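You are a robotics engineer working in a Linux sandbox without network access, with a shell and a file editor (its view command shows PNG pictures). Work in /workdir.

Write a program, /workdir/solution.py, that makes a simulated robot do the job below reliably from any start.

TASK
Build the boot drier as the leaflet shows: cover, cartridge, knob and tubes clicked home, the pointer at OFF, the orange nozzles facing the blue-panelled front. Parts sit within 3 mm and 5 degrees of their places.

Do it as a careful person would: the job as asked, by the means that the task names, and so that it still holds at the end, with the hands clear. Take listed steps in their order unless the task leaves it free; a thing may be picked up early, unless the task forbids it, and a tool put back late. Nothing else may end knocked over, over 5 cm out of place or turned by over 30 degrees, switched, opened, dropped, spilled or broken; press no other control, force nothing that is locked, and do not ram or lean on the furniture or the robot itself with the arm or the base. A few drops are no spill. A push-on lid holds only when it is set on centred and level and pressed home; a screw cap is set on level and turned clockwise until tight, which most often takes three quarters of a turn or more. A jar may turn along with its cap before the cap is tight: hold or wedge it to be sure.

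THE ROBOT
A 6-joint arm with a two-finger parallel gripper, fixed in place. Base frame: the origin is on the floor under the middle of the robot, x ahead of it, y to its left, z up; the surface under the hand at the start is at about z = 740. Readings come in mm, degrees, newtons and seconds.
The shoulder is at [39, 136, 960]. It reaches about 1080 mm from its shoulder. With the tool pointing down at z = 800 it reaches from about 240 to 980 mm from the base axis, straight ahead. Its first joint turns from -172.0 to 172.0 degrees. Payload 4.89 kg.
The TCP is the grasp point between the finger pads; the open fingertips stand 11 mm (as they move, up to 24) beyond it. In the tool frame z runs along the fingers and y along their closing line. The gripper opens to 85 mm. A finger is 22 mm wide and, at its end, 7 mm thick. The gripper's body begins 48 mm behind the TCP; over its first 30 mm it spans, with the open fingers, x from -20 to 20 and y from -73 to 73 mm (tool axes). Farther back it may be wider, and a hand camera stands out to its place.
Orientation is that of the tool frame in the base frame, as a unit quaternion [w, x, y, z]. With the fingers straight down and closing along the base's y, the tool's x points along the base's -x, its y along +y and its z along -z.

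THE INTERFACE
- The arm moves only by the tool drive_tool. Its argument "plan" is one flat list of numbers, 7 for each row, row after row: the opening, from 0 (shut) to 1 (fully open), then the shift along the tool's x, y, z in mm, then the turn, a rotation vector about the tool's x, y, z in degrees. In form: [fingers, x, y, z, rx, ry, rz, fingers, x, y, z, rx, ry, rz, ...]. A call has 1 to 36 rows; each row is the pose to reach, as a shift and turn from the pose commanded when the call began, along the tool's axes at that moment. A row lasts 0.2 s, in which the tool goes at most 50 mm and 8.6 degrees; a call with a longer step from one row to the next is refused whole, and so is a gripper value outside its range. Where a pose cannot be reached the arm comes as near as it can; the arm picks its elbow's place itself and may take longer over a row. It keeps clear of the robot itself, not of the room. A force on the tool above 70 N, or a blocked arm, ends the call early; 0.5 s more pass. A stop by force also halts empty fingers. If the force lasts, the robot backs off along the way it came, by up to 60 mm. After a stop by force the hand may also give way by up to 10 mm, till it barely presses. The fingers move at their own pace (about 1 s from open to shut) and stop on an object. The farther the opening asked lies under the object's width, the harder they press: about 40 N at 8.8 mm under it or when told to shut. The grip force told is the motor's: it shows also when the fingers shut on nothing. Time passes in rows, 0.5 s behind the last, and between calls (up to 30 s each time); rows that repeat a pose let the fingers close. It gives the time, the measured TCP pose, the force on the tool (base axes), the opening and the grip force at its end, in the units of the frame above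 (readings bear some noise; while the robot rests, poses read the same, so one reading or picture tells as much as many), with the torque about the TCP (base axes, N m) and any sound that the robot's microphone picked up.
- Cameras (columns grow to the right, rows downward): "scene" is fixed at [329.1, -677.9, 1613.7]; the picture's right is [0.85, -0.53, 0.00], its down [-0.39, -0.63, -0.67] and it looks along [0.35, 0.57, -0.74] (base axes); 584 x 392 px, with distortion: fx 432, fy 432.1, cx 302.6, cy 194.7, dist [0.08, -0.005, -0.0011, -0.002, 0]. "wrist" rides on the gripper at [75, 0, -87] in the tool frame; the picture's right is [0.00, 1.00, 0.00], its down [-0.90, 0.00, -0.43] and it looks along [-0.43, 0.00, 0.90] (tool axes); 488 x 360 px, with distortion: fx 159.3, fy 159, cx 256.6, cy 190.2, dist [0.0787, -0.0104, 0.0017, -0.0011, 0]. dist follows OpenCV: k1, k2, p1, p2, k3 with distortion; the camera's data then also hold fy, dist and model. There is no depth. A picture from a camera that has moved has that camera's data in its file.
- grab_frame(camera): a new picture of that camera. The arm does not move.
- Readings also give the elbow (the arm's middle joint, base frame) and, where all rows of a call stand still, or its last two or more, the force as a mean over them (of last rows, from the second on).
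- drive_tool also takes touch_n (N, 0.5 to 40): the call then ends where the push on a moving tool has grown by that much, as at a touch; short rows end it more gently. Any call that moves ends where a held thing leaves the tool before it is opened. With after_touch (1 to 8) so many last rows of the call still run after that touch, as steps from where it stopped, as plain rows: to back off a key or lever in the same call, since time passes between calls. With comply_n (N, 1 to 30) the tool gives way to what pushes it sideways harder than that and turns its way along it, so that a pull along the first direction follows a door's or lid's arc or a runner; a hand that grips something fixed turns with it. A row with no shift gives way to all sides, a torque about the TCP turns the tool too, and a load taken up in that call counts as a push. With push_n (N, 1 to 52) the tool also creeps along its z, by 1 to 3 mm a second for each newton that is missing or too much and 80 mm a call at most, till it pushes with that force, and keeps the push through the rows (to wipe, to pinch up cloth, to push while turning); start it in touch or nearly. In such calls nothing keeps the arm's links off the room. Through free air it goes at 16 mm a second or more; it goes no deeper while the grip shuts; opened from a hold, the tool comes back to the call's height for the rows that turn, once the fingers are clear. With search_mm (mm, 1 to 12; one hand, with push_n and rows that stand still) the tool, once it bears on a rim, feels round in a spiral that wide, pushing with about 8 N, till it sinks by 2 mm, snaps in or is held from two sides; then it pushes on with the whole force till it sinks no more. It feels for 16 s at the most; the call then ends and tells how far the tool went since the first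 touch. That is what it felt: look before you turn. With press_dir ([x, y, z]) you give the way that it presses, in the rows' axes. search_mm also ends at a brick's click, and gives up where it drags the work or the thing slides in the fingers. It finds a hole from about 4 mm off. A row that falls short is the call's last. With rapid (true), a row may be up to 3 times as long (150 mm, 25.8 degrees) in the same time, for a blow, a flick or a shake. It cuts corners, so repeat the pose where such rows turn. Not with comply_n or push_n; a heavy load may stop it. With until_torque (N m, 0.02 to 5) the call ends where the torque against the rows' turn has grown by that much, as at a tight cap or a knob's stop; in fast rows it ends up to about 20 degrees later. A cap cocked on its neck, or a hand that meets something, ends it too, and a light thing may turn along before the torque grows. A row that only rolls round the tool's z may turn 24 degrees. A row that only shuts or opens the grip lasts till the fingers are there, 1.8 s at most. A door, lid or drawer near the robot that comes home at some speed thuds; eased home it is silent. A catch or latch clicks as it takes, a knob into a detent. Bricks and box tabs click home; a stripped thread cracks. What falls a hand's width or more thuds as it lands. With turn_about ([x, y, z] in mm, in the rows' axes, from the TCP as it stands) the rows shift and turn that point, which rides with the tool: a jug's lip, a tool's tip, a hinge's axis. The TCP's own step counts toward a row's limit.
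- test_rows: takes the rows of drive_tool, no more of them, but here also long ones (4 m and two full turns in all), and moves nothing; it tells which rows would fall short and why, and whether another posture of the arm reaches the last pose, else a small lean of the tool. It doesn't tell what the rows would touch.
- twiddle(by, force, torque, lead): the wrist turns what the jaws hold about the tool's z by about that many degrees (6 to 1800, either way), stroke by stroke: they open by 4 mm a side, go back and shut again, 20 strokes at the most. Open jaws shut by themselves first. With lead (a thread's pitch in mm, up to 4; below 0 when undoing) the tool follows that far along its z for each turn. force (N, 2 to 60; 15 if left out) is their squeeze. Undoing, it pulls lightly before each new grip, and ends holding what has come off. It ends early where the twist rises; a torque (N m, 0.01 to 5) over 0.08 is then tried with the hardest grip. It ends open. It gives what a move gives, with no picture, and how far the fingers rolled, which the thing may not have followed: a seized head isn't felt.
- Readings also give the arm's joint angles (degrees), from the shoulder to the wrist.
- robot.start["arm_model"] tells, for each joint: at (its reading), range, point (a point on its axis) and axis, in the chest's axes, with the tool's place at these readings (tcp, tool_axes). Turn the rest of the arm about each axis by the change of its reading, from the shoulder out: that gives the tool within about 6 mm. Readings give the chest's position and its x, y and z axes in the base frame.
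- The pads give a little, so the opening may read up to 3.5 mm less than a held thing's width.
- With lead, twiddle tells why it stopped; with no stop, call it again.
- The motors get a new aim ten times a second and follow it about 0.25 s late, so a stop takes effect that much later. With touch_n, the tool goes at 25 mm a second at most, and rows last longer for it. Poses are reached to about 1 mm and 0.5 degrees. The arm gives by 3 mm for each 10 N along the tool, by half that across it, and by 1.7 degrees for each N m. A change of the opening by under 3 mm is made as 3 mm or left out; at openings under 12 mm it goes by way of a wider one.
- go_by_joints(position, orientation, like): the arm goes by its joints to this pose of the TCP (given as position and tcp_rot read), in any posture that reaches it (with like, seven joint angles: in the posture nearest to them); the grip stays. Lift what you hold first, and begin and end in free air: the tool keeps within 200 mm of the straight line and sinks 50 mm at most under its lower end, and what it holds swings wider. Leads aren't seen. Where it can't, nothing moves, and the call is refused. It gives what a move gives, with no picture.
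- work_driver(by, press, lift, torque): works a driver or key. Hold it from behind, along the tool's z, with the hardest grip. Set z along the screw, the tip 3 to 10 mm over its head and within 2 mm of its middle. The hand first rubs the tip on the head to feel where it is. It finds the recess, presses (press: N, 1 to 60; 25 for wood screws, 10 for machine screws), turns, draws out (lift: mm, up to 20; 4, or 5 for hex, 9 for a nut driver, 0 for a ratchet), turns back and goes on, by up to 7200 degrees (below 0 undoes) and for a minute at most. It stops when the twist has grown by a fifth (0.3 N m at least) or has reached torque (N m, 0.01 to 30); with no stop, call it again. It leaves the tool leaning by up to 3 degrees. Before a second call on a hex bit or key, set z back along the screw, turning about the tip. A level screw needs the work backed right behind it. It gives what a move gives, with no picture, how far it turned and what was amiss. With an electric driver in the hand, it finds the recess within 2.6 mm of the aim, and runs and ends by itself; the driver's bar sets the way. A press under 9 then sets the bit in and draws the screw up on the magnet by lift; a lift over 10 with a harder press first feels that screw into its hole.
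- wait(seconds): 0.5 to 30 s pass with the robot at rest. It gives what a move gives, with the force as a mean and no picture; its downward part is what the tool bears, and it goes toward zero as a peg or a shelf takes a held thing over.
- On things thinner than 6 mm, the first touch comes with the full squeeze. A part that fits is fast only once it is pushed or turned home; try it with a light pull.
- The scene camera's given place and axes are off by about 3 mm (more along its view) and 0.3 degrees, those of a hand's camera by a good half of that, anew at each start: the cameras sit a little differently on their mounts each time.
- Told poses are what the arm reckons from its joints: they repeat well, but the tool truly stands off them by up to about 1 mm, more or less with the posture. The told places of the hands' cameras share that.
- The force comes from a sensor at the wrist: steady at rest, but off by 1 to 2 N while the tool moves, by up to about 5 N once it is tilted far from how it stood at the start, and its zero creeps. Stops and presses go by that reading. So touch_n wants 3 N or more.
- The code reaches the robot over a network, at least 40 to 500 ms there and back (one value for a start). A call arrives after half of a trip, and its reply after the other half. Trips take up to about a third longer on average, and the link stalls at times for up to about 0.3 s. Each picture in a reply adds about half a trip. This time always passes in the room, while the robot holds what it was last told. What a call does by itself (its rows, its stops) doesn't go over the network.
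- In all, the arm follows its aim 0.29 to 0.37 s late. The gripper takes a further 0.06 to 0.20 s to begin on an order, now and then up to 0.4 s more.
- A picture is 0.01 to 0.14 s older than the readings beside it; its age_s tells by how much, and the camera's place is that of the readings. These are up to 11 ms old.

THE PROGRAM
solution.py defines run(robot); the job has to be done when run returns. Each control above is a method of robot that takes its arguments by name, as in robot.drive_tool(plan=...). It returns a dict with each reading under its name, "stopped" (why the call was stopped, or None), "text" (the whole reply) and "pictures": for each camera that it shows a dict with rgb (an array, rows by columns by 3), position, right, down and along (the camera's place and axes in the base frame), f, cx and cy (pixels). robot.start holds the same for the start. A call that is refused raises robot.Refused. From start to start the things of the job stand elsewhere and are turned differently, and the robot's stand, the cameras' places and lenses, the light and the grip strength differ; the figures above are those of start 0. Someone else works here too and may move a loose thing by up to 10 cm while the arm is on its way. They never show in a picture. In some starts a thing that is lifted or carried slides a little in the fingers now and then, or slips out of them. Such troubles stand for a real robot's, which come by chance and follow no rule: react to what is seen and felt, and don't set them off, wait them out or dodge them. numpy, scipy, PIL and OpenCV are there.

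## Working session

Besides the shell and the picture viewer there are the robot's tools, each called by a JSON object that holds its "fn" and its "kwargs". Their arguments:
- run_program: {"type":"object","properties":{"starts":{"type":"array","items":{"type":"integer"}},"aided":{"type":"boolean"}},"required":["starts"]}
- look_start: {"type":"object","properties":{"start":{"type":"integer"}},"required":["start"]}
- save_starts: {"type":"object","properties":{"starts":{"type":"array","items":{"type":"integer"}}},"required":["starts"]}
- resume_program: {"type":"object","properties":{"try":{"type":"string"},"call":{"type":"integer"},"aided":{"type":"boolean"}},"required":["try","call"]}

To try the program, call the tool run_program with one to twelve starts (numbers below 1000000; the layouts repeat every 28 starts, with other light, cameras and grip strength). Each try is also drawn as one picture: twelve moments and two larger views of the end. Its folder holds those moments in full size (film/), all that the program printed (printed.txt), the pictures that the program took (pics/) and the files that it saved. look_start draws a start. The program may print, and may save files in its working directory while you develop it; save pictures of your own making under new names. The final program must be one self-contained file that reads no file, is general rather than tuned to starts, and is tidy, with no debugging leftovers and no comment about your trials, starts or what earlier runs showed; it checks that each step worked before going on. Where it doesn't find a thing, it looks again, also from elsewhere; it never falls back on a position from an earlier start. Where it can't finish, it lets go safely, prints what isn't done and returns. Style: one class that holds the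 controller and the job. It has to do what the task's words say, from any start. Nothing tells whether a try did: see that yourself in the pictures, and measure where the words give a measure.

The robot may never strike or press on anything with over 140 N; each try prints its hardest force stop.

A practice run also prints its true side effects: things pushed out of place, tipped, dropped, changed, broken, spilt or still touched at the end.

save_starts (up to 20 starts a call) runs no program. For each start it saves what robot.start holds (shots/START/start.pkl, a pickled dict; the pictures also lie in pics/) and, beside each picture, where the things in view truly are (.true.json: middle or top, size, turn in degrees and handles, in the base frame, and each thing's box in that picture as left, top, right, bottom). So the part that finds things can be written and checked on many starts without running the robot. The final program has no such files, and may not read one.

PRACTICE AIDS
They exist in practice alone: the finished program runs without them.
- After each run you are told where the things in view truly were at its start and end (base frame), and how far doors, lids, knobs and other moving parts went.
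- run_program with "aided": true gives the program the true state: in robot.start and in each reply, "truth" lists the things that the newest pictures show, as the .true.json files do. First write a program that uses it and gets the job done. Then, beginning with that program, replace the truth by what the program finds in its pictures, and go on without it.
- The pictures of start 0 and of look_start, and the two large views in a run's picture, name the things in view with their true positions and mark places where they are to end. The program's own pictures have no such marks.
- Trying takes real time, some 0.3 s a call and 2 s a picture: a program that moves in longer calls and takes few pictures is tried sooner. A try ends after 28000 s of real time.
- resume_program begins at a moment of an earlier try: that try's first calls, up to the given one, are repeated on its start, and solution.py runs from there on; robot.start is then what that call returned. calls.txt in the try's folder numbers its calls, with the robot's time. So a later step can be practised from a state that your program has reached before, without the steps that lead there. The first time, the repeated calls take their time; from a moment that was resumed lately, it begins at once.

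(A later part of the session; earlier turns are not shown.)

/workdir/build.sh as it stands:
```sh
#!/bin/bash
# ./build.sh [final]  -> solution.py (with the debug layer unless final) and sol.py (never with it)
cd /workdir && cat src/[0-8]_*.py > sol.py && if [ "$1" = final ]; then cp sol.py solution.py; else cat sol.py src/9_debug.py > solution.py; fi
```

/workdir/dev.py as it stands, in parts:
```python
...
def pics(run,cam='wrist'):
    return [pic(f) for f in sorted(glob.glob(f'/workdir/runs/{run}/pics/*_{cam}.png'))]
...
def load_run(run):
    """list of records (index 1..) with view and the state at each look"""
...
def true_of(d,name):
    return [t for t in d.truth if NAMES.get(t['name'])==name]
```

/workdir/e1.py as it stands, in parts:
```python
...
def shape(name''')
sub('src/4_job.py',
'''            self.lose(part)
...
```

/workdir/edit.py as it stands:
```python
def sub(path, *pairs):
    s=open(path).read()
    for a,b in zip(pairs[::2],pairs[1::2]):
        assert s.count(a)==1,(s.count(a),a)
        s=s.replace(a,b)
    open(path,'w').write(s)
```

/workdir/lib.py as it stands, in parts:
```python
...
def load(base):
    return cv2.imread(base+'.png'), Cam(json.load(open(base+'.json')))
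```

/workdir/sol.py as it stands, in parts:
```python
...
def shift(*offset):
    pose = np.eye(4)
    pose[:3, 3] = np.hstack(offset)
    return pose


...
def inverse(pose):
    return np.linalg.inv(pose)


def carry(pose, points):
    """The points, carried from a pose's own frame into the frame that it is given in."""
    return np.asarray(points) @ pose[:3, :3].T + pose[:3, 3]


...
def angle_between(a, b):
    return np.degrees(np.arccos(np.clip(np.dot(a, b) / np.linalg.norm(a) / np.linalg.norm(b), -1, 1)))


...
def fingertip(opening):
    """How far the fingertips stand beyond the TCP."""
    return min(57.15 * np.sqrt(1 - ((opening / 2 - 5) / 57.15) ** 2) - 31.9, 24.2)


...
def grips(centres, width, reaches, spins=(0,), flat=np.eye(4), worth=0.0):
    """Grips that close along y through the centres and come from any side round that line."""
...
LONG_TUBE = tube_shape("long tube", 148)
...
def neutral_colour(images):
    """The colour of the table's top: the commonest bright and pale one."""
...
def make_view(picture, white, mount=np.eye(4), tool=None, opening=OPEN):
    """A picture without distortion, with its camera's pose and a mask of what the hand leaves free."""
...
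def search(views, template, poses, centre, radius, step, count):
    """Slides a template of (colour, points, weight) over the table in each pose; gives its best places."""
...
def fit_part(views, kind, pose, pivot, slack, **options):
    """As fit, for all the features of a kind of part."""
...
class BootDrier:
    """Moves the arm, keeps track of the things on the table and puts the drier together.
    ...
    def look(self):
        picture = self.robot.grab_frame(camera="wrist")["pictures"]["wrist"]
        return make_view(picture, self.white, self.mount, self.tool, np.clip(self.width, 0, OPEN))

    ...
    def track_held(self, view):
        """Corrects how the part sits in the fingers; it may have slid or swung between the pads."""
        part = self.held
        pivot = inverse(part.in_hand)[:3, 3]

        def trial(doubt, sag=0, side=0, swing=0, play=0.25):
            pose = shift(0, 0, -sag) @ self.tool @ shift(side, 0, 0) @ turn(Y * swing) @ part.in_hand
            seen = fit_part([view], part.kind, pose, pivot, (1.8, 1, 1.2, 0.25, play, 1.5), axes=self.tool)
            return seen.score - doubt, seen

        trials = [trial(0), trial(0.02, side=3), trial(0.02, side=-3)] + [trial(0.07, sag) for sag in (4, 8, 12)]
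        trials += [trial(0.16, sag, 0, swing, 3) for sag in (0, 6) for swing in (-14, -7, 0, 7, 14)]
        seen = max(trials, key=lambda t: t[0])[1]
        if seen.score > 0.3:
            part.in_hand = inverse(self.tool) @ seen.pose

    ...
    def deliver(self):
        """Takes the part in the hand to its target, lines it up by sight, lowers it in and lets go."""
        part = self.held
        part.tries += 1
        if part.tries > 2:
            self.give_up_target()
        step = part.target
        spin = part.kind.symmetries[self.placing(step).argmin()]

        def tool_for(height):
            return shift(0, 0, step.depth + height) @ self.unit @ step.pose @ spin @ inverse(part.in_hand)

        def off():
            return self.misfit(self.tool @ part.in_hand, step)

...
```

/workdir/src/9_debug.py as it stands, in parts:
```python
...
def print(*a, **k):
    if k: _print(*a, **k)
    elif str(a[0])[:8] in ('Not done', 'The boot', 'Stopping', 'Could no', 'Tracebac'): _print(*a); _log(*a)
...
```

{"fn": "run_program", "kwargs": {"starts": [100,101,102,103,104,105,106,107,108,109,110,111], "aided": false}}

```text
start 100: the program ran to its end; ended at 739 s after 284 calls; force stops 0; side effects: none; picture: runs/033_start100/film.png
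truly, at the start (base frame, mm): blower unit middle [576.0, -206.0, 783.0], turned 6.0 degrees; orange boot nozzle middle [633.0, 39.0, 788.0], turned -90.0 degrees; orange boot nozzle middle [623.0, -495.0, 788.0], turned -71.0 degrees; yellow glove cap middle [752.0, 139.0, 767.0], turned 163.0 degrees; yellow glove cap middle [839.0, -551.0, 767.0], turned -36.0 degrees; air filter middle [563.0, -639.0, 751.0], turned -155.0 degrees; long tube middle [725.0, 39.0, 822.0], turned -90.0 degrees; long tube middle [710.0, -465.0, 822.0], turned -71.0 degrees; short tube middle [725.0, -35.0, 792.0], turned -90.0 degrees; short tube middle [686.0, -395.0, 792.0], turned -71.0 degrees; blue filter cover middle [510.0, 2.0, 762.0], turned -90.0 degrees; green scent cartridge middle [555.0, -431.0, 763.0], turned -14.0 degrees; timer knob middle [495.0, -466.0, 758.0], turned 127.0 degrees; filter board middle [590.0, -468.0, 752.0], turned -71.0 degrees; cover board middle [610.0, 2.0, 752.0], turned -90.0 degrees
truly, at the end (base frame, mm): blower unit middle [576.0, -206.0, 783.0], turned 6.0 degrees; orange boot nozzle middle [468.0, -183.0, 976.0], turned 6.0 degrees; orange boot nozzle middle [676.0, -160.0, 976.0], turned 6.0 degrees; yellow glove cap middle [693.0, -244.0, 904.0], turned 139.0 degrees; yellow glove cap middle [470.0, -269.0, 904.0], turned 29.0 degrees; air filter middle [570.0, -161.0, 817.0], turned -174.0 degrees; long tube middle [466.0, -166.0, 880.0], turned -129.0 degrees; long tube middle [674.0, -143.0, 880.0], turned -45.0 degrees; short tube middle [692.0, -244.0, 850.0], turned -153.0 degrees; short tube middle [470.0, -268.0, 850.0], turned -87.0 degrees; blue filter cover middle [571.0, -162.0, 820.0], turned -174.0 degrees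; green scent cartridge middle [545.0, -255.0, 829.0], turned -129.0 degrees; timer knob middle [616.0, -247.0, 816.0], turned 8.0 degrees
The boot drier is built.

start 101: the program ran to its end; ended at 711 s after 295 calls; force stops 0; side effects: none; picture: runs/033_start101/film.png
truly, at the start (base frame, mm): blower unit middle [566.0, -250.0, 783.0], turned -90.0 degrees; orange boot nozzle middle [625.0, 31.0, 788.0], turned -87.0 degrees; orange boot nozzle middle [523.0, -567.0, 788.0], turned -87.0 degrees; yellow glove cap middle [731.0, 146.0, 767.0], turned 160.0 degrees; yellow glove cap middle [713.0, -304.0, 767.0], turned 151.0 degrees; air filter middle [544.0, -488.0, 759.0], turned 122.0 degrees; long tube middle [718.0, 35.0, 822.0], turned -87.0 degrees; long tube middle [615.0, -562.0, 822.0], turned -87.0 degrees; short tube middle [721.0, -38.0, 792.0], turned -87.0 degrees; short tube middle [612.0, -488.0, 792.0], turned -87.0 degrees; blue filter cover middle [515.0, -28.0, 762.0], turned -130.0 degrees; green scent cartridge middle [457.0, -496.0, 771.0], turned -87.0 degrees; timer knob middle [387.0, -499.0, 758.0], turned -87.0 degrees; blue side brush middle [550.0, 171.0, 773.0], turned -90.0 degrees; blue side brush middle [550.0, 259.0, 773.0], turned -90.0 degrees; side brush board middle [550.0, 215.0, 755.0], turned -90.0 degrees
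truly, at the end (base frame, mm): blower unit middle [566.0, -250.0, 783.0], turned -90.0 degrees; orange boot nozzle middle [600.0, -145.0, 976.0], turned -90.0 degrees; orange boot nozzle middle [600.0, -355.0, 976.0], turned -89.0 degrees; yellow glove cap middle [515.0, -362.0, 904.0], turned -71.0 degrees; yellow glove cap middle [514.0, -138.0, 904.0], turned 61.0 degrees; air filter middle [610.0, -250.0, 817.0], turned 90.0 degrees; long tube middle [617.0, -145.0, 880.0], turned -99.0 degrees; long tube middle [617.0, -355.0, 880.0], turned -75.0 degrees; short tube middle [515.0, -138.0, 850.0], turned -24.0 degrees; short tube middle [515.0, -362.0, 850.0], turned -95.0 degrees; blue filter cover middle [610.0, -250.0, 820.0], turned -90.0 degrees; green scent cartridge middle [520.0, -214.0, 829.0], turned -57.0 degrees; timer knob middle [520.0, -286.0, 816.0], turned -93.0 degrees
The boot drier is built.

start 102: the program ran to its end; ended at 816 s after 324 calls; force stops 0; side effects: none; picture: runs/033_start102/film.png
truly, at the start (base frame, mm): blower unit middle [566.0, -250.0, 783.0], turned -90.0 degrees; orange boot nozzle middle [585.0, 37.0, 788.0], turned -91.0 degrees; orange boot nozzle middle [633.0, -539.0, 788.0], turned -90.0 degrees; yellow glove cap middle [703.0, -265.0, 767.0], turned 103.0 degrees; yellow glove cap middle [380.0, -510.0, 767.0], turned 143.0 degrees; air filter middle [400.0, -234.0, 751.0], turned 140.0 degrees; long tube middle [677.0, 35.0, 822.0], turned -91.0 degrees; long tube middle [725.0, -539.0, 822.0], turned -90.0 degrees; short tube middle [676.0, -39.0, 792.0], turned -91.0 degrees; short tube middle [725.0, -465.0, 792.0], turned -90.0 degrees; blue filter cover middle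 [478.0, -9.0, 762.0], turned 58.0 degrees; green scent cartridge middle [570.0, -465.0, 771.0], turned -90.0 degrees; timer knob middle [509.0, -484.0, 758.0], turned 166.0 degrees; cover board middle [562.0, 0.0, 752.0], turned -91.0 degrees; blue side brush middle [550.0, 171.0, 773.0], turned -90.0 degrees; side brush board middle [550.0, 215.0, 755.0], turned -90.0 degrees
truly, at the end (base frame, mm): blower unit middle [566.0, -250.0, 783.0], turned -90.0 degrees; orange boot nozzle middle [599.0, -145.0, 976.0], turned -91.0 degrees; orange boot nozzle middle [599.0, -355.0, 976.0], turned -90.0 degrees; yellow glove cap middle [515.0, -138.0, 904.0], turned -179.0 degrees; yellow glove cap middle [515.0, -362.0, 904.0], turned 141.0 degrees; air filter middle [610.0, -250.0, 817.0], turned 90.0 degrees; long tube middle [617.0, -145.0, 880.0], turned -110.0 degrees; long tube middle [617.0, -355.0, 880.0], turned -81.0 degrees; short tube middle [515.0, -138.0, 850.0], turned -111.0 degrees; short tube middle [515.0, -362.0, 850.0], turned -101.0 degrees; blue filter cover middle [610.0, -250.0, 820.0], turned 90.0 degrees; green scent cartridge middle [520.0, -214.0, 829.0], turned -76.0 degrees; timer knob middle [520.0, -286.0, 816.0], turned -89.0 degrees
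cover: the cover is not where it seemed to be
The boot drier is built.

start 103: the program ran to its end; ended at 886 s after 323 calls; force stops 0; side effects: none; picture: runs/033_start103/film.png
truly, at the start (base frame, mm): blower unit middle [599.0, 47.0, 783.0], turned -97.0 degrees; orange boot nozzle middle [720.0, 363.0, 788.0], turned -94.0 degrees; orange boot nozzle middle [697.0, -282.0, 788.0], turned -98.0 degrees; yellow glove cap middle [784.0, 100.0, 767.0], turned 46.0 degrees; yellow glove cap middle [913.0, -245.0, 767.0], turned 118.0 degrees; air filter middle [808.0, -88.0, 751.0], turned -100.0 degrees; long tube middle [812.0, 357.0, 822.0], turned -94.0 degrees; long tube middle [789.0, -294.0, 822.0], turned -98.0 degrees; short tube middle [807.0, 283.0, 792.0], turned -94.0 degrees; short tube middle [798.0, -221.0, 792.0], turned -98.0 degrees; blue filter cover middle [595.0, 334.0, 762.0], turned -94.0 degrees; green scent cartridge middle [658.0, -190.0, 763.0], turned 8.0 degrees; timer knob middle [575.0, -191.0, 758.0], turned -98.0 degrees; handle board middle [610.0, -430.0, 813.0], turned 0.0 degrees; filter board middle [679.0, -242.0, 752.0], turned -98.0 degrees; long green panel middle [610.0, -470.0, 769.0], turned 0.0 degrees
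truly, at the end (base frame, mm): blower unit middle [600.0, 48.0, 783.0], turned -97.0 degrees; orange boot nozzle middle [647.0, 148.0, 976.0], turned -97.0 degrees; orange boot nozzle middle [622.0, -60.0, 976.0], turned -97.0 degrees; yellow glove cap middle [564.0, 165.0, 904.0], turned -159.0 degrees; yellow glove cap middle [537.0, -57.0, 904.0], turned 96.0 degrees; air filter middle [644.0, 43.0, 817.0], turned -96.0 degrees; long tube middle [664.0, 146.0, 880.0], turned -99.0 degrees; long tube middle [639.0, -62.0, 880.0], turned -80.0 degrees; short tube middle [563.0, 165.0, 850.0], turned -157.0 degrees; short tube middle [537.0, -57.0, 850.0], turned -55.0 degrees; blue filter cover middle [644.0, 43.0, 820.0], turned -97.0 degrees; green scent cartridge middle [560.0, 90.0, 829.0], turned 70.0 degrees; timer knob middle [551.0, 18.0, 816.0], turned -96.0 degrees
knob: the fingers did not close on the knob
The boot drier is built.

start 104: the program ran to its end; ended at 834 s after 319 calls; force stops 0; side effects: none; picture: runs/033_start104/film.png
truly, at the start (base frame, mm): blower unit middle [716.0, -290.0, 783.0], turned -93.0 degrees; orange boot nozzle middle [611.0, -1.0, 788.0], turned -93.0 degrees; orange boot nozzle middle [623.0, -581.0, 788.0], turned -94.0 degrees; yellow glove cap middle [460.0, -358.0, 767.0], turned -25.0 degrees; yellow glove cap middle [665.0, -485.0, 775.0], turned -104.0 degrees; air filter middle [866.0, -612.0, 751.0], turned 66.0 degrees; long tube middle [704.0, -5.0, 822.0], turned -93.0 degrees; long tube middle [715.0, -586.0, 822.0], turned -94.0 degrees; short tube middle [700.0, -79.0, 792.0], turned -93.0 degrees; short tube middle [719.0, -513.0, 792.0], turned -94.0 degrees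; blue filter cover middle [487.0, -32.0, 762.0], turned -93.0 degrees; green scent cartridge middle [579.0, -507.0, 763.0], turned -86.0 degrees; timer knob middle [495.0, -498.0, 758.0], turned -94.0 degrees; filter board middle [602.0, -542.0, 752.0], turned -94.0 degrees
truly, at the end (base frame, mm): blower unit middle [716.0, -290.0, 783.0], turned -93.0 degrees; orange boot nozzle middle [755.0, -186.0, 976.0], turned -93.0 degrees; orange boot nozzle middle [746.0, -396.0, 976.0], turned -92.0 degrees; yellow glove cap middle [671.0, -176.0, 904.0], turned -49.0 degrees; yellow glove cap middle [661.0, -399.0, 904.0], turned -164.0 degrees; air filter middle [760.0, -291.0, 817.0], turned 87.0 degrees; long tube middle [772.0, -187.0, 880.0], turned -103.0 degrees; long tube middle [763.0, -397.0, 880.0], turned -86.0 degrees; short tube middle [670.0, -175.0, 850.0], turned -108.0 degrees; short tube middle [660.0, -399.0, 850.0], turned -91.0 degrees; blue filter cover middle [760.0, -292.0, 820.0], turned -93.0 degrees; green scent cartridge middle [672.0, -252.0, 829.0], turned -107.0 degrees; timer knob middle [669.0, -324.0, 816.0], turned -94.0 degrees
The boot drier is built.

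start 105: the program ran to its end; ended at 1256 s after 448 calls; force stops 0; side effects: none; picture: runs/033_start105/film.png
truly, at the start (base frame, mm): blower unit middle [581.0, -191.0, 783.0], turned -95.0 degrees; orange boot nozzle middle [597.0, 111.0, 788.0], turned -94.0 degrees; orange boot nozzle middle [638.0, -532.0, 788.0], turned -88.0 degrees; yellow glove cap middle [733.0, -61.0, 767.0], turned 85.0 degrees; yellow glove cap middle [737.0, -166.0, 767.0], turned -97.0 degrees; air filter middle [426.0, -359.0, 751.0], turned 71.0 degrees; long tube middle [689.0, 105.0, 822.0], turned -94.0 degrees; long tube middle [730.0, -529.0, 822.0], turned -88.0 degrees; short tube middle [684.0, 31.0, 792.0], turned -94.0 degrees; short tube middle [728.0, -455.0, 792.0], turned -88.0 degrees; blue filter cover middle [472.0, 82.0, 762.0], turned -94.0 degrees; green scent cartridge middle [586.0, -456.0, 763.0], turned -115.0 degrees; timer knob middle [503.0, -462.0, 758.0], turned -88.0 degrees
truly, at the end (base frame, mm): blower unit middle [581.0, -191.0, 783.0], turned -95.0 degrees; orange boot nozzle middle [624.0, -89.0, 976.0], turned -96.0 degrees; orange boot nozzle middle [607.0, -299.0, 976.0], turned -95.0 degrees; yellow glove cap middle [521.0, -298.0, 904.0], turned 129.0 degrees; yellow glove cap middle [540.0, -75.0, 904.0], turned -10.0 degrees; air filter middle [626.0, -195.0, 817.0], turned 85.0 degrees; long tube middle [641.0, -91.0, 880.0], turned -107.0 degrees; long tube middle [624.0, -300.0, 880.0], turned -86.0 degrees; short tube middle [540.0, -75.0, 850.0], turned -158.0 degrees; short tube middle [521.0, -298.0, 850.0], turned -1.0 degrees; blue filter cover middle [625.0, -195.0, 820.0], turned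 -95.0 degrees; green scent cartridge middle [538.0, -151.0, 829.0], turned 130.0 degrees; timer knob middle [533.0, -223.0, 816.0], turned -96.0 degrees
cap: the cap slipped out of the fingers
cap: there was no room to take the cap
cap: there was no room to take the cap
cap: there was no room to take the cap
The boot drier is built.

start 106: the program ran to its end; ended at 893 s after 328 calls; force stops 0; side effects: none; picture: runs/033_start106/film.png
truly, at the start (base frame, mm): blower unit middle [526.0, 525.0, 783.0], turned -41.0 degrees; orange boot nozzle middle [307.0, 770.0, 788.0], turned -44.0 degrees; orange boot nozzle middle [758.0, 349.0, 788.0], turned -45.0 degrees; yellow glove cap middle [260.0, 515.0, 767.0], turned 31.0 degrees; yellow glove cap middle [618.0, 640.0, 767.0], turned 123.0 degrees; air filter middle [623.0, 144.0, 751.0], turned 14.0 degrees; long tube middle [372.0, 836.0, 822.0], turned -44.0 degrees; long tube middle [823.0, 414.0, 822.0], turned -45.0 degrees; short tube middle [425.0, 784.0, 792.0], turned -44.0 degrees; short tube middle [771.0, 467.0, 792.0], turned -45.0 degrees; blue filter cover middle [254.0, 667.0, 762.0], turned 175.0 degrees; green scent cartridge middle [651.0, 347.0, 763.0], turned 172.0 degrees; timer knob middle [612.0, 308.0, 758.0], turned -45.0 degrees
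truly, at the end (base frame, mm): blower unit middle [526.0, 525.0, 783.0], turned -41.0 degrees; orange boot nozzle middle [468.0, 620.0, 976.0], turned -41.0 degrees; orange boot nozzle middle [628.0, 483.0, 976.0], turned -41.0 degrees; yellow glove cap middle [408.0, 560.0, 904.0], turned -48.0 degrees; yellow glove cap middle [578.0, 414.0, 904.0], turned -139.0 degrees; air filter middle [554.0, 559.0, 817.0], turned 139.0 degrees; long tube middle [479.0, 632.0, 880.0], turned -52.0 degrees; long tube middle [639.0, 496.0, 880.0], turned -33.0 degrees; short tube middle [408.0, 560.0, 850.0], turned -17.0 degrees; short tube middle [577.0, 414.0, 850.0], turned -41.0 degrees; blue filter cover middle [554.0, 559.0, 820.0], turned 139.0 degrees; green scent cartridge middle [468.0, 514.0, 829.0], turned 177.0 degrees; timer knob middle [523.0, 467.0, 816.0], turned -40.0 degrees
The boot drier is built.

start 107: the program ran to its end; ended at 821 s after 294 calls; force stops 0; side effects: none; picture: runs/033_start107/film.png
truly, at the start (base frame, mm): blower unit middle [473.0, -346.0, 783.0], turned -87.0 degrees; orange boot nozzle middle [555.0, -60.0, 788.0], turned -91.0 degrees; orange boot nozzle middle [610.0, -645.0, 788.0], turned -83.0 degrees; yellow glove cap middle [660.0, -414.0, 767.0], turned -137.0 degrees; yellow glove cap middle [591.0, -553.0, 775.0], turned 12.0 degrees; air filter middle [424.0, -689.0, 756.0], turned 43.0 degrees; long tube middle [647.0, -62.0, 822.0], turned -91.0 degrees; long tube middle [701.0, -634.0, 822.0], turned -83.0 degrees; short tube middle [645.0, -136.0, 792.0], turned -91.0 degrees; short tube middle [693.0, -560.0, 792.0], turned -83.0 degrees; blue filter cover middle [431.0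, -95.0, 762.0], turned -91.0 degrees; green scent cartridge middle [539.0, -578.0, 771.0], turned -83.0 degrees; timer knob middle [450.0, -584.0, 758.0], turned -137.0 degrees; cover board middle [531.0, -97.0, 752.0], turned -91.0 degrees
truly, at the end (base frame, mm): blower unit middle [471.0, -346.0, 783.0], turned -86.0 degrees; orange boot nozzle middle [498.0, -238.0, 976.0], turned -85.0 degrees; orange boot nozzle middle [513.0, -448.0, 976.0], turned -86.0 degrees; yellow glove cap middle [412.0, -237.0, 904.0], turned -8.0 degrees; yellow glove cap middle [428.0, -460.0, 904.0], turned 166.0 degrees; air filter middle [516.0, -342.0, 817.0], turned 93.0 degrees; long tube middle [515.0, -237.0, 880.0], turned -103.0 degrees; long tube middle [530.0, -447.0, 880.0], turned -83.0 degrees; short tube middle [413.0, -237.0, 850.0], turned -157.0 degrees; short tube middle [429.0, -461.0, 850.0], turned -105.0 degrees; blue filter cover middle [516.0, -342.0, 820.0], turned -86.0 degrees; green scent cartridge middle [423.0, -313.0, 829.0], turned -81.0 degrees; timer knob middle [428.0, -385.0, 816.0], turned -87.0 degrees
The boot drier is built.

start 108: the program ran to its end; ended at 792 s after 346 calls; force stops 1, the hardest at 70 N; side effects: none; picture: runs/033_start108/film.png
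truly, at the start (base frame, mm): blower unit middle [566.0, -250.0, 783.0], turned -90.0 degrees; orange boot nozzle middle [562.0, 51.0, 788.0], turned -93.0 degrees; orange boot nozzle middle [633.0, -539.0, 788.0], turned -90.0 degrees; yellow glove cap middle [705.0, -131.0, 767.0], turned -146.0 degrees; yellow glove cap middle [743.0, -599.0, 767.0], turned -175.0 degrees; air filter middle [368.0, -484.0, 751.0], turned -10.0 degrees; long tube middle [654.0, 45.0, 822.0], turned -93.0 degrees; long tube middle [725.0, -539.0, 822.0], turned -90.0 degrees; short tube middle [649.0, -29.0, 792.0], turned -93.0 degrees; short tube middle [725.0, -465.0, 792.0], turned -90.0 degrees; blue filter cover middle [420.0, 28.0, 762.0], turned 77.0 degrees; green scent cartridge middle [564.0, -480.0, 763.0], turned 138.0 degrees; timer knob middle [500.0, -465.0, 758.0], turned -90.0 degrees; handle board middle [510.0, -730.0, 813.0], turned 0.0 degrees; filter board middle [610.0, -502.0, 752.0], turned -90.0 degrees; long green panel middle [510.0, -770.0, 769.0], turned 0.0 degrees
truly, at the end (base frame, mm): blower unit middle [566.0, -250.0, 783.0], turned -90.0 degrees; orange boot nozzle middle [600.0, -144.0, 976.0], turned -90.0 degrees; orange boot nozzle middle [600.0, -355.0, 976.0], turned -89.0 degrees; yellow glove cap middle [515.0, -137.0, 904.0], turned 122.0 degrees; yellow glove cap middle [515.0, -362.0, 904.0], turned -74.0 degrees; air filter middle [610.0, -249.0, 817.0], turned 90.0 degrees; long tube middle [617.0, -145.0, 880.0], turned -119.0 degrees; long tube middle [617.0, -355.0, 880.0], turned -86.0 degrees; short tube middle [515.0, -138.0, 850.0], turned -31.0 degrees; short tube middle [515.0, -362.0, 850.0], turned -100.0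 degrees; blue filter cover middle [610.0, -250.0, 820.0], turned 90.0 degrees; green scent cartridge middle [520.0, -214.0, 829.0], turned 95.0 degrees; timer knob middle [520.0, -286.0, 816.0], turned -91.0 degrees
The boot drier is built.

start 109: the program ran to its end; ended at 798 s after 278 calls; force stops 0; side effects: none; picture: runs/033_start109/film.png
truly, at the start (base frame, mm): blower unit middle [526.0, -107.0, 783.0], turned 176.0 degrees; orange boot nozzle middle [616.0, 129.0, 788.0], turned -89.0 degrees; orange boot nozzle middle [578.0, -471.0, 788.0], turned -98.0 degrees; yellow glove cap middle [745.0, 243.0, 767.0], turned -94.0 degrees; yellow glove cap middle [740.0, -43.0, 767.0], turned 11.0 degrees; air filter middle [419.0, -459.0, 759.0], turned -159.0 degrees; long tube middle [708.0, 130.0, 822.0], turned -89.0 degrees; long tube middle [669.0, -485.0, 822.0], turned -98.0 degrees; short tube middle [709.0, 56.0, 792.0], turned -89.0 degrees; short tube middle [680.0, -412.0, 792.0], turned -98.0 degrees; blue filter cover middle [483.0, 71.0, 762.0], turned 42.0 degrees; green scent cartridge middle [527.0, -389.0, 771.0], turned -98.0 degrees; timer knob middle [441.0, -381.0, 758.0], turned 116.0 degrees; filter board middle [561.0, -431.0, 752.0], turned -98.0 degrees
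truly, at the end (base frame, mm): blower unit middle [526.0, -107.0, 783.0], turned 176.0 degrees; orange boot nozzle middle [629.0, -148.0, 976.0], turned 178.0 degrees; orange boot nozzle middle [418.0, -134.0, 976.0], turned 177.0 degrees; yellow glove cap middle [417.0, -50.0, 904.0], turned -148.0 degrees; yellow glove cap middle [641.0, -64.0, 904.0], turned 61.0 degrees; air filter middle [523.0, -151.0, 817.0], turned 176.0 degrees; long tube middle [627.0, -165.0, 880.0], turned -120.0 degrees; long tube middle [418.0, -151.0, 880.0], turned -97.0 degrees; short tube middle [641.0, -63.0, 850.0], turned -102.0 degrees; short tube middle [417.0, -49.0, 850.0], turned -149.0 degrees; blue filter cover middle [523.0, -151.0, 820.0], turned -4.0 degrees; green scent cartridge middle [565.0, -63.0, 829.0], turned -70.0 degrees; timer knob middle [493.0, -59.0, 816.0], turned 177.0 degrees
The boot drier is built.

start 110: the program ran to its end; ended at 1578 s after 472 calls; force stops 0; side effects: none; picture: runs/033_start110/film.png
truly, at the start (base frame, mm): blower unit middle [557.0, -208.0, 783.0], turned 7.0 degrees; orange boot nozzle middle [560.0, 68.0, 788.0], turned -88.0 degrees; orange boot nozzle middle [601.0, -558.0, 788.0], turned -82.0 degrees; yellow glove cap middle [786.0, 143.0, 767.0], turned 118.0 degrees; yellow glove cap middle [347.0, -245.0, 767.0], turned 180.0 degrees; air filter middle [597.0, -447.0, 758.0], turned 35.0 degrees; long tube middle [652.0, 71.0, 822.0], turned -88.0 degrees; long tube middle [692.0, -546.0, 822.0], turned -82.0 degrees; short tube middle [655.0, -3.0, 792.0], turned -88.0 degrees; short tube middle [682.0, -472.0, 792.0], turned -82.0 degrees; blue filter cover middle [439.0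, 28.0, 762.0], turned -88.0 degrees; green scent cartridge middle [528.0, -494.0, 771.0], turned -82.0 degrees; timer knob middle [451.0, -495.0, 758.0], turned 50.0 degrees; cover board middle [539.0, 31.0, 752.0], turned -88.0 degrees; blue side brush middle [550.0, 171.0, 773.0], turned -90.0 degrees; side brush board middle [550.0, 215.0, 755.0], turned -90.0 degrees
truly, at the end (base frame, mm): blower unit middle [557.0, -208.0, 783.0], turned 7.0 degrees; orange boot nozzle middle [448.0, -187.0, 976.0], turned 7.0 degrees; orange boot nozzle middle [657.0, -160.0, 976.0], turned 7.0 degrees; yellow glove cap middle [674.0, -244.0, 904.0], turned 114.0 degrees; yellow glove cap middle [452.0, -271.0, 904.0], turned -156.0 degrees; air filter middle [551.0, -164.0, 817.0], turned 7.0 degrees; long tube middle [446.0, -170.0, 880.0], turned -103.0 degrees; long tube middle [655.0, -144.0, 880.0], turned -54.0 degrees; short tube middle [674.0, -244.0, 850.0], turned -119.0 degrees; short tube middle [452.0, -272.0, 850.0], turned -92.0 degrees; blue filter cover middle [551.0, -164.0, 820.0], turned -173.0 degrees; green scent cartridge middle [527.0, -258.0, 829.0], turned -61.0 degrees; timer knob middle [598.0, -249.0, 816.0], turned 7.0 degrees
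cover: the fingers did not close on the cover
long tube: a move was cut short (stopped in row 5: the force on the tool changed by as much as was asked; the commanded pose now lies on the row's line, as far along as the tool got)
long tube: a move was cut short (stopped in row 3: the force on the tool changed by as much as was asked; the commanded pose now lies on the row's line, as far along as the tool got)
long tube: a move was cut short (stopped in row 12: the force on the tool changed by as much as was asked; the commanded pose now lies on the row's line, as far along as the tool got)
long tube: a move was cut short (stopped in row 10: the force on the tool changed by as much as was asked; the commanded pose now lies on the row's line, as far along as the tool got)
long tube: the long tube slipped out of the fingers
long tube: the long tube slipped out of the fingers
long tube: the fingers did not close on the long tube
long tube: the fingers did not close on the long tube
The boot drier is built.

start 111: the program ran to its end; ended at 842 s after 354 calls; force stops 0; side effects: none; picture: runs/033_start111/film.png
truly, at the start (base frame, mm): blower unit middle [491.0, -155.0, 783.0], turned -2.0 degrees; orange boot nozzle middle [637.0, 92.0, 788.0], turned -98.0 degrees; orange boot nozzle middle [540.0, -418.0, 788.0], turned -85.0 degrees; yellow glove cap middle [724.0, -259.0, 767.0], turned -153.0 degrees; yellow glove cap middle [711.0, -470.0, 767.0], turned -175.0 degrees; air filter middle [501.0, -537.0, 751.0], turned 145.0 degrees; long tube middle [728.0, 79.0, 822.0], turned -98.0 degrees; long tube middle [632.0, -410.0, 822.0], turned -85.0 degrees; short tube middle [717.0, 5.0, 792.0], turned -98.0 degrees; short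 tube middle [626.0, -336.0, 792.0], turned -85.0 degrees; blue filter cover middle [520.0, 54.0, 762.0], turned 147.0 degrees; green scent cartridge middle [471.0, -350.0, 771.0], turned -85.0 degrees; timer knob middle [404.0, -343.0, 758.0], turned -4.0 degrees; cover board middle [609.0, 59.0, 752.0], turned -98.0 degrees; blue side brush middle [550.0, 221.0, 773.0], turned -90.0 degrees; side brush board middle [550.0, 265.0, 755.0], turned -90.0 degrees
truly, at the end (base frame, mm): blower unit middle [491.0, -155.0, 783.0], turned -2.0 degrees; orange boot nozzle middle [387.0, -117.0, 976.0], turned -2.0 degrees; orange boot nozzle middle [597.0, -124.0, 976.0], turned -2.0 degrees; yellow glove cap middle [377.0, -201.0, 904.0], turned 164.0 degrees; yellow glove cap middle [601.0, -210.0, 904.0], turned -77.0 degrees; air filter middle [492.0, -111.0, 817.0], turned 178.0 degrees; long tube middle [388.0, -100.0, 880.0], turned -127.0 degrees; long tube middle [598.0, -108.0, 880.0], turned -60.0 degrees; short tube middle [601.0, -210.0, 850.0], turned -126.0 degrees; short tube middle [377.0, -201.0, 850.0], turned -89.0 degrees; blue filter cover middle [492.0, -111.0, 820.0], turned 178.0 degrees; green scent cartridge middle [453.0, -199.0, 829.0], turned -70.0 degrees; timer knob middle [525.0, -202.0, 816.0], turned -4.0 degrees
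cap: the cap is not where it seemed to be
The boot drier is built.
```

View /workdir/runs/033_start110/film.png

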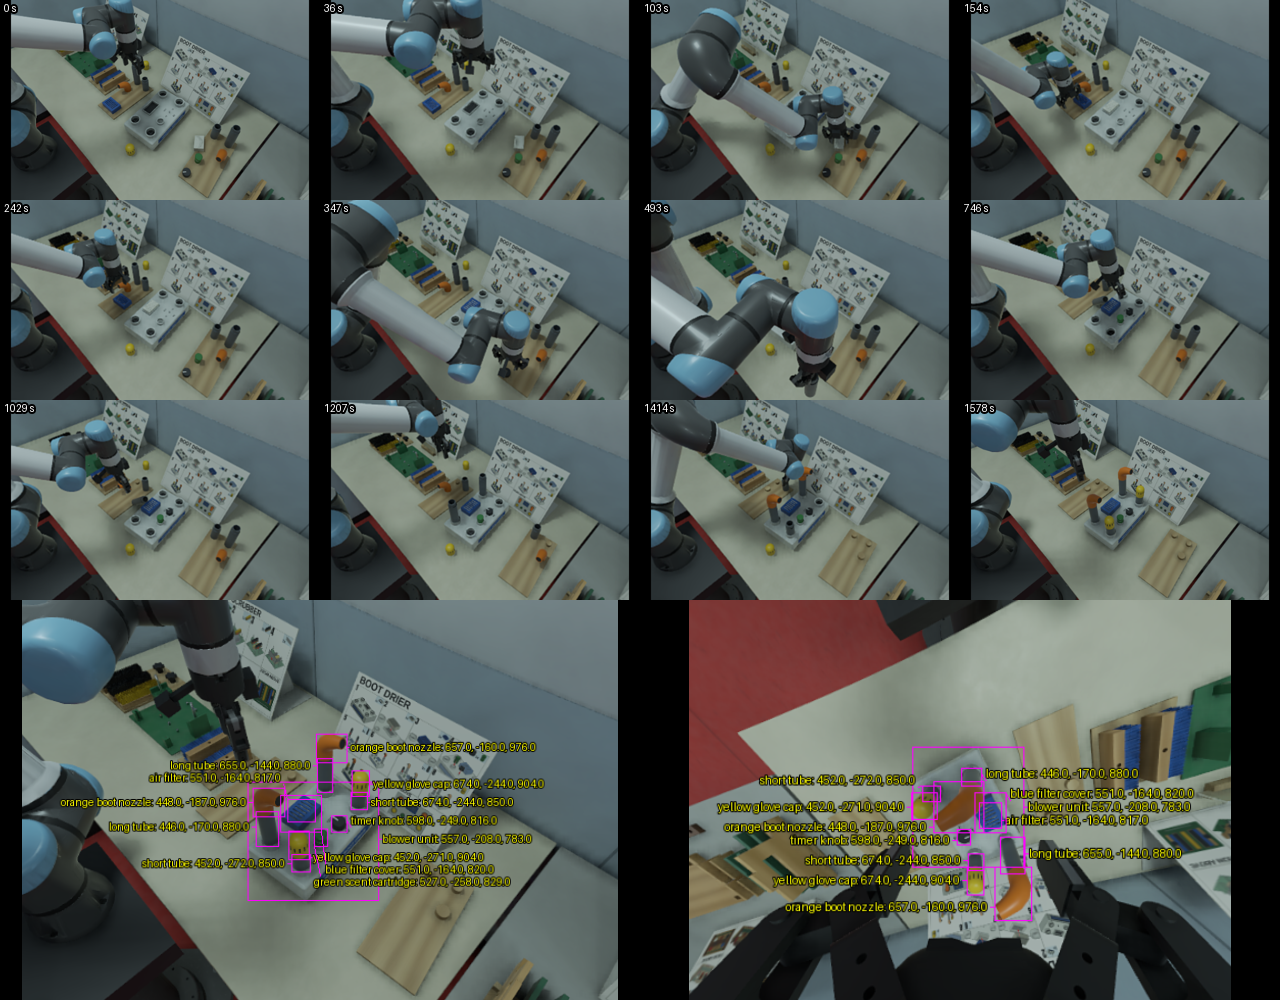

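```bash
cd /workdir; ls runs/033_start110; ls runs/033_start110/pics | wc -l; grep grab_frame runs/033_start110/calls.txt | awk '{printf "%d:c%s@%s ", NR, $1, $2}'
```

```text
calls.txt
film
film.png
pics
printed.txt
solution.py
192
1:c3@5.2 2:c5@8.2 3:c7@11.2 4:c9@14.2 5:c12@20.1 6:c14@23.5 7:c16@26.9 8:c18@30.4 9:c21@44.1 10:c23@49.0 11:c26@55.6 12:c30@96.3 13:c38@120.0 14:c45@132.8 15:c49@146.2 16:c58@166.3 17:c60@169.1 18:c62@172.0 19:c65@189.7 20:c69@199.9 21:c73@210.3 22:c77@220.4 23:c80@245.2 24:c88@269.8 25:c95@283.6 26:c99@298.3 27:c107@319.7 28:c114@333.4 29:c118@347.7 30:c126@371.4 31:c137@392.7 32:c141@410.2 33:c151@436.1 34:c171@549.8 35:c173@557.0 36:c175@564.4 37:c178@586.5 38:c182@601.2 39:c186@621.1 40:c190@637.8 41:c193@673.4 42:c203@707.2 43:c205@714.5 44:c207@721.8 45:c210@743.0 46:c214@757.6 47:c218@776.1 48:c222@789.0 49:c226@813.3 50:c235@841.0 51:c238@850.5 52:c240@857.8 53:c243@877.2 54:c247@892.0 55:c251@910.3 56:c255@923.2 57:c259@946.3 58:c267@972.8 59:c270@982.3 60:c272@989.5 61:c275@1008.8 62:c279@1023.5 63:c283@1042.0 64:c287@1054.9 65:c291@1078.3 66:c299@1114.2 67:c306@1131.9 68:c310@1143.9 69:c318@1170.7 70:c327@1188.0 71:c335@1202.6 72:c339@1216.4 73:c347@1236.8 74:c349@1239.3 75:c358@1261.9 76:c361@1275.4 77:c369@1295.8 78:c376@1312.2 79:c379@1326.4 80:c387@1348.9 81:c396@1366.1 82:c407@1387.7 83:c411@1405.8 84:c419@1432.4 85:c426@1447.2 86:c430@1465.2 87:c438@1486.3 88:c445@1499.7 89:c450@1520.5 90:c458@1544.7 91:c463@1555.4 92:c466@1561.5 93:c468@1564.4 94:c470@1567.2 
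```

```bash
cd /workdir; sed -n 140,172p runs/033_start110/calls.txt | awk '{printf "%s@%s %s; ", $1,$2,substr($4,1,4)}'; python3 - <<'E'
import cv2,glob,numpy as np
F=sorted(glob.glob('runs/033_start110/pics/*_wrist.png'))
I=[cv2.imread(F[i]) for i in (32,33,35)]
G=sorted(glob.glob('runs/033_start110/film/*.png')); print([g.split('/')[-1] for g in G])
J=cv2.resize(cv2.imread([g for g in G][6]),(488,360))
cv2.imwrite('tmp/a.png',np.vstack([np.hstack(I[:2]),np.hstack([J,I[2]])]))
E
```

```text
140@409.9 driv; 141@410.2 grab; 142@414.2 driv; 143@417.0 driv; 144@419.2 driv; 145@421.2 driv; 146@423.1 wait; 147@424.5 driv; 148@427.2 driv; 149@430.4 driv; 150@435.7 driv; 151@436.1 grab; 152@438.7 driv; 153@440.5 driv; 154@443.2 driv; 155@445.4 driv; 156@447.8 driv; 157@450.0 driv; 158@455.5 driv; 159@467.8 driv; 160@477.6 driv; 161@480.3 driv; 162@487.3 driv; 163@493.4 driv; 164@501.7 driv; 165@504.3 driv; 166@511.5 driv; 167@536.4 driv; 168@538.2 wait; 169@544.6 driv; 170@549.4 driv; 171@549.8 grab; 172@556.7 driv; ['00_0s.png', '01_36s.png', '02_103s.png', '03_154s.png', '04_242s.png', '05_347s.png', '06_493s.png', '07_746s.png', '08_1029s.png', '09_1207s.png', '10_1414s.png', '11_1578s.png']
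```

View /workdir/tmp/a.png

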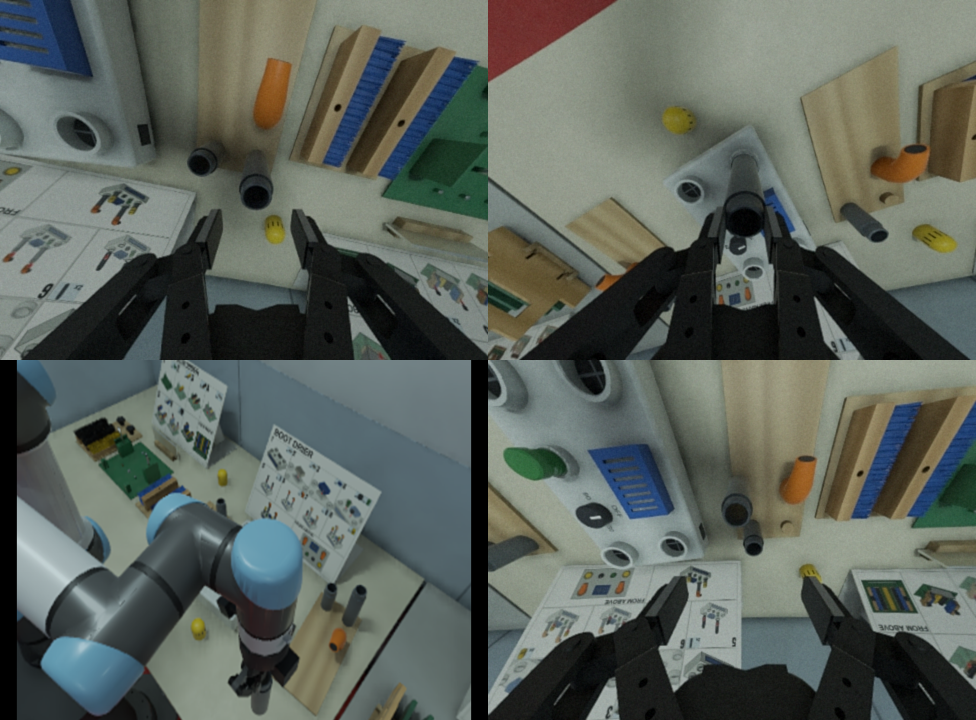

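```bash
cd /workdir; cat > t59.py <<'E'
from sol import *; from dev import *
import glob,re
st=pickle.load(open('shots/0/start.pkl','rb')); b=BootDrier(Record(start=st,Refused=KeyError))
off=inverse(b.tool)@make_view(st['pictures']['wrist'],np.ones(3)).told
F=sorted(glob.glob('runs/033_start110/pics/*_wrist.png'))
white=neutral_colour([make_view(pic(f),np.ones(3)).raw for f in F[1:9]])
for n,w in ((33,32),(69,38)):
    told=make_view(pic(F[n]),white).told; tool=told@inverse(off); v=make_view(pic(F[n]),white,np.eye(4),tool,w)
    print(n,tool[:3,3].round(),round(angle_between(tool[:3,2],-Z)))
    ih=inverse(LONG_TUBE.grips[0].pose); pivot=inverse(ih)[:3,3]
    for sag in range(0,44,4):
        s=fit_part([v],LONG_TUBE,shift(0,0,-sag)@tool@ih,pivot,(1.8,1,1.2,.25,.25,1.5),axes=tool); print('  ',sag,round(s.score,2),((tool@ih)-s.pose)[:3,3].round(1))
D=[]
for f in glob.glob('runs/0[23]*_*/log.txt'):
    c=None
    for l in open(f):
        if 'STEP' in l: step=l.split('STEP')[1].strip()
        m=re.search(r'closed ([\d.]+)',l)
        if m: c=float(m[1])
        m=re.search(r'(held p|push).* w ([\d.]+)',l)
        if m and c and ('aside' in l or 'held' in l) and c-float(m[2])>1.2: print(f[5:16],step,c,l[7:150].strip())
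E
python3 t59.py
```

```text
33 [ 449. -167.  979.] 0
   0 0.3 [ 0.5  1.2 -0.5]
   4 0.29 [-0.1  1.6  3. ]
   8 0.28 [ 2.4 -0.7  7.5]
   12 0.33 [-0.5  2.  11.3]
   16 0.33 [ 3.  -0.9 15.9]
   20 0.31 [ 1.9 -0.5 18.8]
   24 0.49 [ 2.2 -0.2 25. ]
   28 0.51 [ 1.3  0.6 27.9]
   32 0.48 [-0.3  1.8 30.3]
   36 0.5 [-2.5  3.2 33.2]
   40 0.27 [-0.4  1.8 39.4]
69 [ 660. -143.  979.] 0
   0 0.68 [ 2.2  1.2 -2. ]
   4 0.3 [2.7 2.4 3.7]
   8 0.19 [1.7 0.5 8.2]
   12 0.18 [ 1.8  0.7 11.7]
   16 0.34 [ 2.3 -2.5 17.3]
   20 0.36 [ 2.9 -1.  21. ]
   24 0.32 [ 2.9  0.6 23.8]
   28 0.34 [ 2.7  2.  27.3]
   32 0.36 [ 3.1  3.6 30.1]
   36 0.28 [ 3.2  3.2 35. ]
   40 0.22 [ 2.9  2.4 39.6]
022_start35 6 nozzle 3 37.1 c386   held p75 [0.23, 0.71, 0.7, 0.73] w 35.7 change [3.7, -1.7, -1.0] [0.1, -0.3, -4.6] err [0.5, -1.0, 1.0] yaw 13.4 tilt 87.8/87
022_start33 7 nozzle 0 40.8 c203   push 10 ['search_mm'] aside 1.5 above 22.9 tilt 1.1 twist -0.0 lean 1 [2.3, -0.2, 0.3] w 38.8
022_start33 7 nozzle 0 40.8 c205   push 14 ['comply_n'] aside 1.3 above 23.0 tilt 0.8 twist -0.0 lean 1 [4.7, -0.4, 0.2] w 38.8
022_start33 7 nozzle 0 40.8 c207   push 10 ['search_mm'] aside 1.5 above 23.0 tilt 0.4 twist 1.4 lean 0 [1.1, -0.8, 0.8] w 38.8
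022_start33 7 nozzle 0 40.8 c209   push 14 ['comply_n'] aside 1.4 above 23.0 tilt 0.2 twist 1.4 lean 0 [3.1, -1.6, 0.3] w 38.8
022_start33 7 nozzle 1 40.8 c214   held p39 [0.15, 0.27, 0.38, 0.48] w 38.8 change [0.1, 0.8, 7.3] [0.1, -7.6, 1.5] err [-0.4, -1.0, 13.7] yaw 0.3 tilt 7.6/0
022_start33 7 nozzle 1 40.8 c216   held p40 [0.45, 0.46, 0.55, 0.61] w 38.8 change [-1.8, -0.9, 7.8] [0.0, 0.1, 0.1] err [-1.5, -3.0, 5.4] yaw 0.2 tilt 0.3/7
022_start33 7 nozzle 2 40.8 c222   held p41 [0.58, 0.59, 0.58, 0.66] w 38.8 change [0.4, 0.3, 0.7] [-0.0, 0.1, 0.2] err [-1.5, -1.6, 5.6] yaw 0.5 tilt 0.0/5
```

```bash
cd /workdir; python3 - <<'E'
from edit import sub
sub('src/4_job.py',
'''        """Corrects how the part sits in the fingers; it may have slid or swung between the pads."""
        part = self.held
        pivot = inverse(part.in_hand)[:3, 3]
''','''        """Corrects how the part sits in the fingers; it may have slid or swung between the pads.

        After a setback, or where the fingers have closed further, it may hang by its very end.
        """
        part = self.held
        pivot = inverse(part.in_hand)[:3, 3]
        end = carry(self.tool @ part.in_hand, part.kind.points)[:, 2].max() - self.tool[2, 3] + fingertip(part.width)
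        slid = part.tries > 1 or self.width < part.width - 1.7
''',
'''        trials += [trial(0.16, sag, 0, swing, 3)''','''        trials += [trial(0.05 + sag / 400, sag) for sag in (16, 20, 24, 28, 32) if slid and sag < end - 4]
        trials += [trial(0.16, sag, 0, swing, 3)''',
'''        part.tries += 1
        if part.tries > 2:''','''        part.tries += 1
        if part.tries > 1:
            self.track_held(self.look())
        if part.tries > 2:''')
E
./build.sh; cat > t60.py <<'E'
from sol import *; from dev import *
import glob,sys
n=0
for d in sorted(glob.glob('runs/%s_*'%sys.argv[1])):
    run=d[5:]
    try: P=pickle.load(open(d+'/pics.pkl','rb'))
    except Exception: continue
    g=load_run(run)
    for i,p in enumerate(P):
        if p['held'] and p['truth']:
            s=g(i+1); K=s.held.kind; T=true_of(s,K.name)
            if not T: continue
            R=[]
            for tries in (1,2):
                b=Record(held=Record(kind=K,in_hand=p['held'][1],tries=tries,width=s.width),tool=s.tool,width=s.width)
                BootDrier.track_held(b,s.view); c=carry(s.tool@b.held.in_hand,K.middle)
                R.append(min((c-t['centre'] for t in T),key=np.linalg.norm))
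            n+=1
            if np.abs(R[0]-R[1]).max()>.1: print(run,i+1,K.name,R[0].round(1),R[1].round(1),flush=True)
print(n,'pictures')
E
(OMP_NUM_THREADS=1 timeout 560 python3 t60.py 030 > tmp/o1.txt 2>&1 &) ; OMP_NUM_THREADS=1 timeout 560 python3 t60.py 031 > tmp/o2.txt 2>&1; sleep 15; cat tmp/o1.txt tmp/o2.txt
```

```text
157 pictures
031_start80 19 cartridge [1.4 1.1 3.4] [-0.  -0.6 -4.4]
153 pictures
```

{"fn": "run_program", "kwargs": {"starts": [110,105], "aided": true}}

```text
start 110: the program ran to its end; ended at 1431 s after 492 calls; force stops 0; side effects: none; picture: runs/034_start110/film.png
truly, at the start (base frame, mm): blower unit middle [557.0, -208.0, 783.0], turned 7.0 degrees; orange boot nozzle middle [560.0, 68.0, 788.0], turned -88.0 degrees; orange boot nozzle middle [601.0, -558.0, 788.0], turned -82.0 degrees; yellow glove cap middle [786.0, 143.0, 767.0], turned 118.0 degrees; yellow glove cap middle [347.0, -245.0, 767.0], turned 180.0 degrees; air filter middle [597.0, -447.0, 758.0], turned 35.0 degrees; long tube middle [652.0, 71.0, 822.0], turned -88.0 degrees; long tube middle [692.0, -546.0, 822.0], turned -82.0 degrees; short tube middle [655.0, -3.0, 792.0], turned -88.0 degrees; short tube middle [682.0, -472.0, 792.0], turned -82.0 degrees; blue filter cover middle [439.0, 28.0, 762.0], turned -88.0 degrees; green scent cartridge middle [528.0, -494.0, 771.0], turned -82.0 degrees; timer knob middle [451.0, -495.0, 758.0], turned 50.0 degrees; cover board middle [539.0, 31.0, 752.0], turned -88.0 degrees; blue side brush middle [550.0, 171.0, 773.0], turned -90.0 degrees; side brush board middle [550.0, 215.0, 755.0], turned -90.0 degrees
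truly, at the end (base frame, mm): blower unit middle [557.0, -208.0, 783.0], turned 7.0 degrees; orange boot nozzle middle [449.0, -187.0, 976.0], turned 7.0 degrees; orange boot nozzle middle [658.0, -162.0, 976.0], turned 9.0 degrees; yellow glove cap middle [674.0, -245.0, 904.0], turned 112.0 degrees; yellow glove cap middle [452.0, -272.0, 904.0], turned -163.0 degrees; air filter middle [552.0, -164.0, 817.0], turned 7.0 degrees; long tube middle [447.0, -170.0, 880.0], turned -116.0 degrees; long tube middle [655.0, -145.0, 880.0], turned -65.0 degrees; short tube middle [675.0, -245.0, 850.0], turned -169.0 degrees; short tube middle [452.0, -272.0, 850.0], turned 78.0 degrees; blue filter cover middle [552.0, -164.0, 820.0], turned -173.0 degrees; green scent cartridge middle [527.0, -258.0, 829.0], turned -50.0 degrees; timer knob middle [599.0, -249.0, 816.0], turned 7.0 degrees
The boot drier is built.

start 105: the program ran to its end; ended at 912 s after 397 calls; force stops 0; side effects: none; picture: runs/034_start105/film.png
truly, at the start (base frame, mm): blower unit middle [581.0, -191.0, 783.0], turned -95.0 degrees; orange boot nozzle middle [597.0, 111.0, 788.0], turned -94.0 degrees; orange boot nozzle middle [638.0, -532.0, 788.0], turned -88.0 degrees; yellow glove cap middle [733.0, -61.0, 767.0], turned 85.0 degrees; yellow glove cap middle [737.0, -166.0, 767.0], turned -97.0 degrees; air filter middle [426.0, -359.0, 751.0], turned 71.0 degrees; long tube middle [689.0, 105.0, 822.0], turned -94.0 degrees; long tube middle [730.0, -529.0, 822.0], turned -88.0 degrees; short tube middle [684.0, 31.0, 792.0], turned -94.0 degrees; short tube middle [728.0, -455.0, 792.0], turned -88.0 degrees; blue filter cover middle [472.0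, 82.0, 762.0], turned -94.0 degrees; green scent cartridge middle [586.0, -456.0, 763.0], turned -115.0 degrees; timer knob middle [503.0, -462.0, 758.0], turned -88.0 degrees
truly, at the end (base frame, mm): blower unit middle [579.0, -191.0, 783.0], turned -95.0 degrees; orange boot nozzle middle [623.0, -89.0, 976.0], turned -95.0 degrees; orange boot nozzle middle [605.0, -299.0, 976.0], turned -93.0 degrees; yellow glove cap middle [539.0, -74.0, 904.0], turned -118.0 degrees; yellow glove cap middle [519.0, -297.0, 904.0], turned 111.0 degrees; air filter middle [624.0, -194.0, 817.0], turned 85.0 degrees; long tube middle [640.0, -91.0, 880.0], turned -111.0 degrees; long tube middle [622.0, -300.0, 880.0], turned -80.0 degrees; short tube middle [539.0, -75.0, 850.0], turned -154.0 degrees; short tube middle [519.0, -298.0, 850.0], turned -4.0 degrees; blue filter cover middle [624.0, -195.0, 820.0], turned -95.0 degrees; green scent cartridge middle [537.0, -151.0, 829.0], turned 126.0 degrees; timer knob middle [531.0, -223.0, 816.0], turned -96.0 degrees
The boot drier is built.
```

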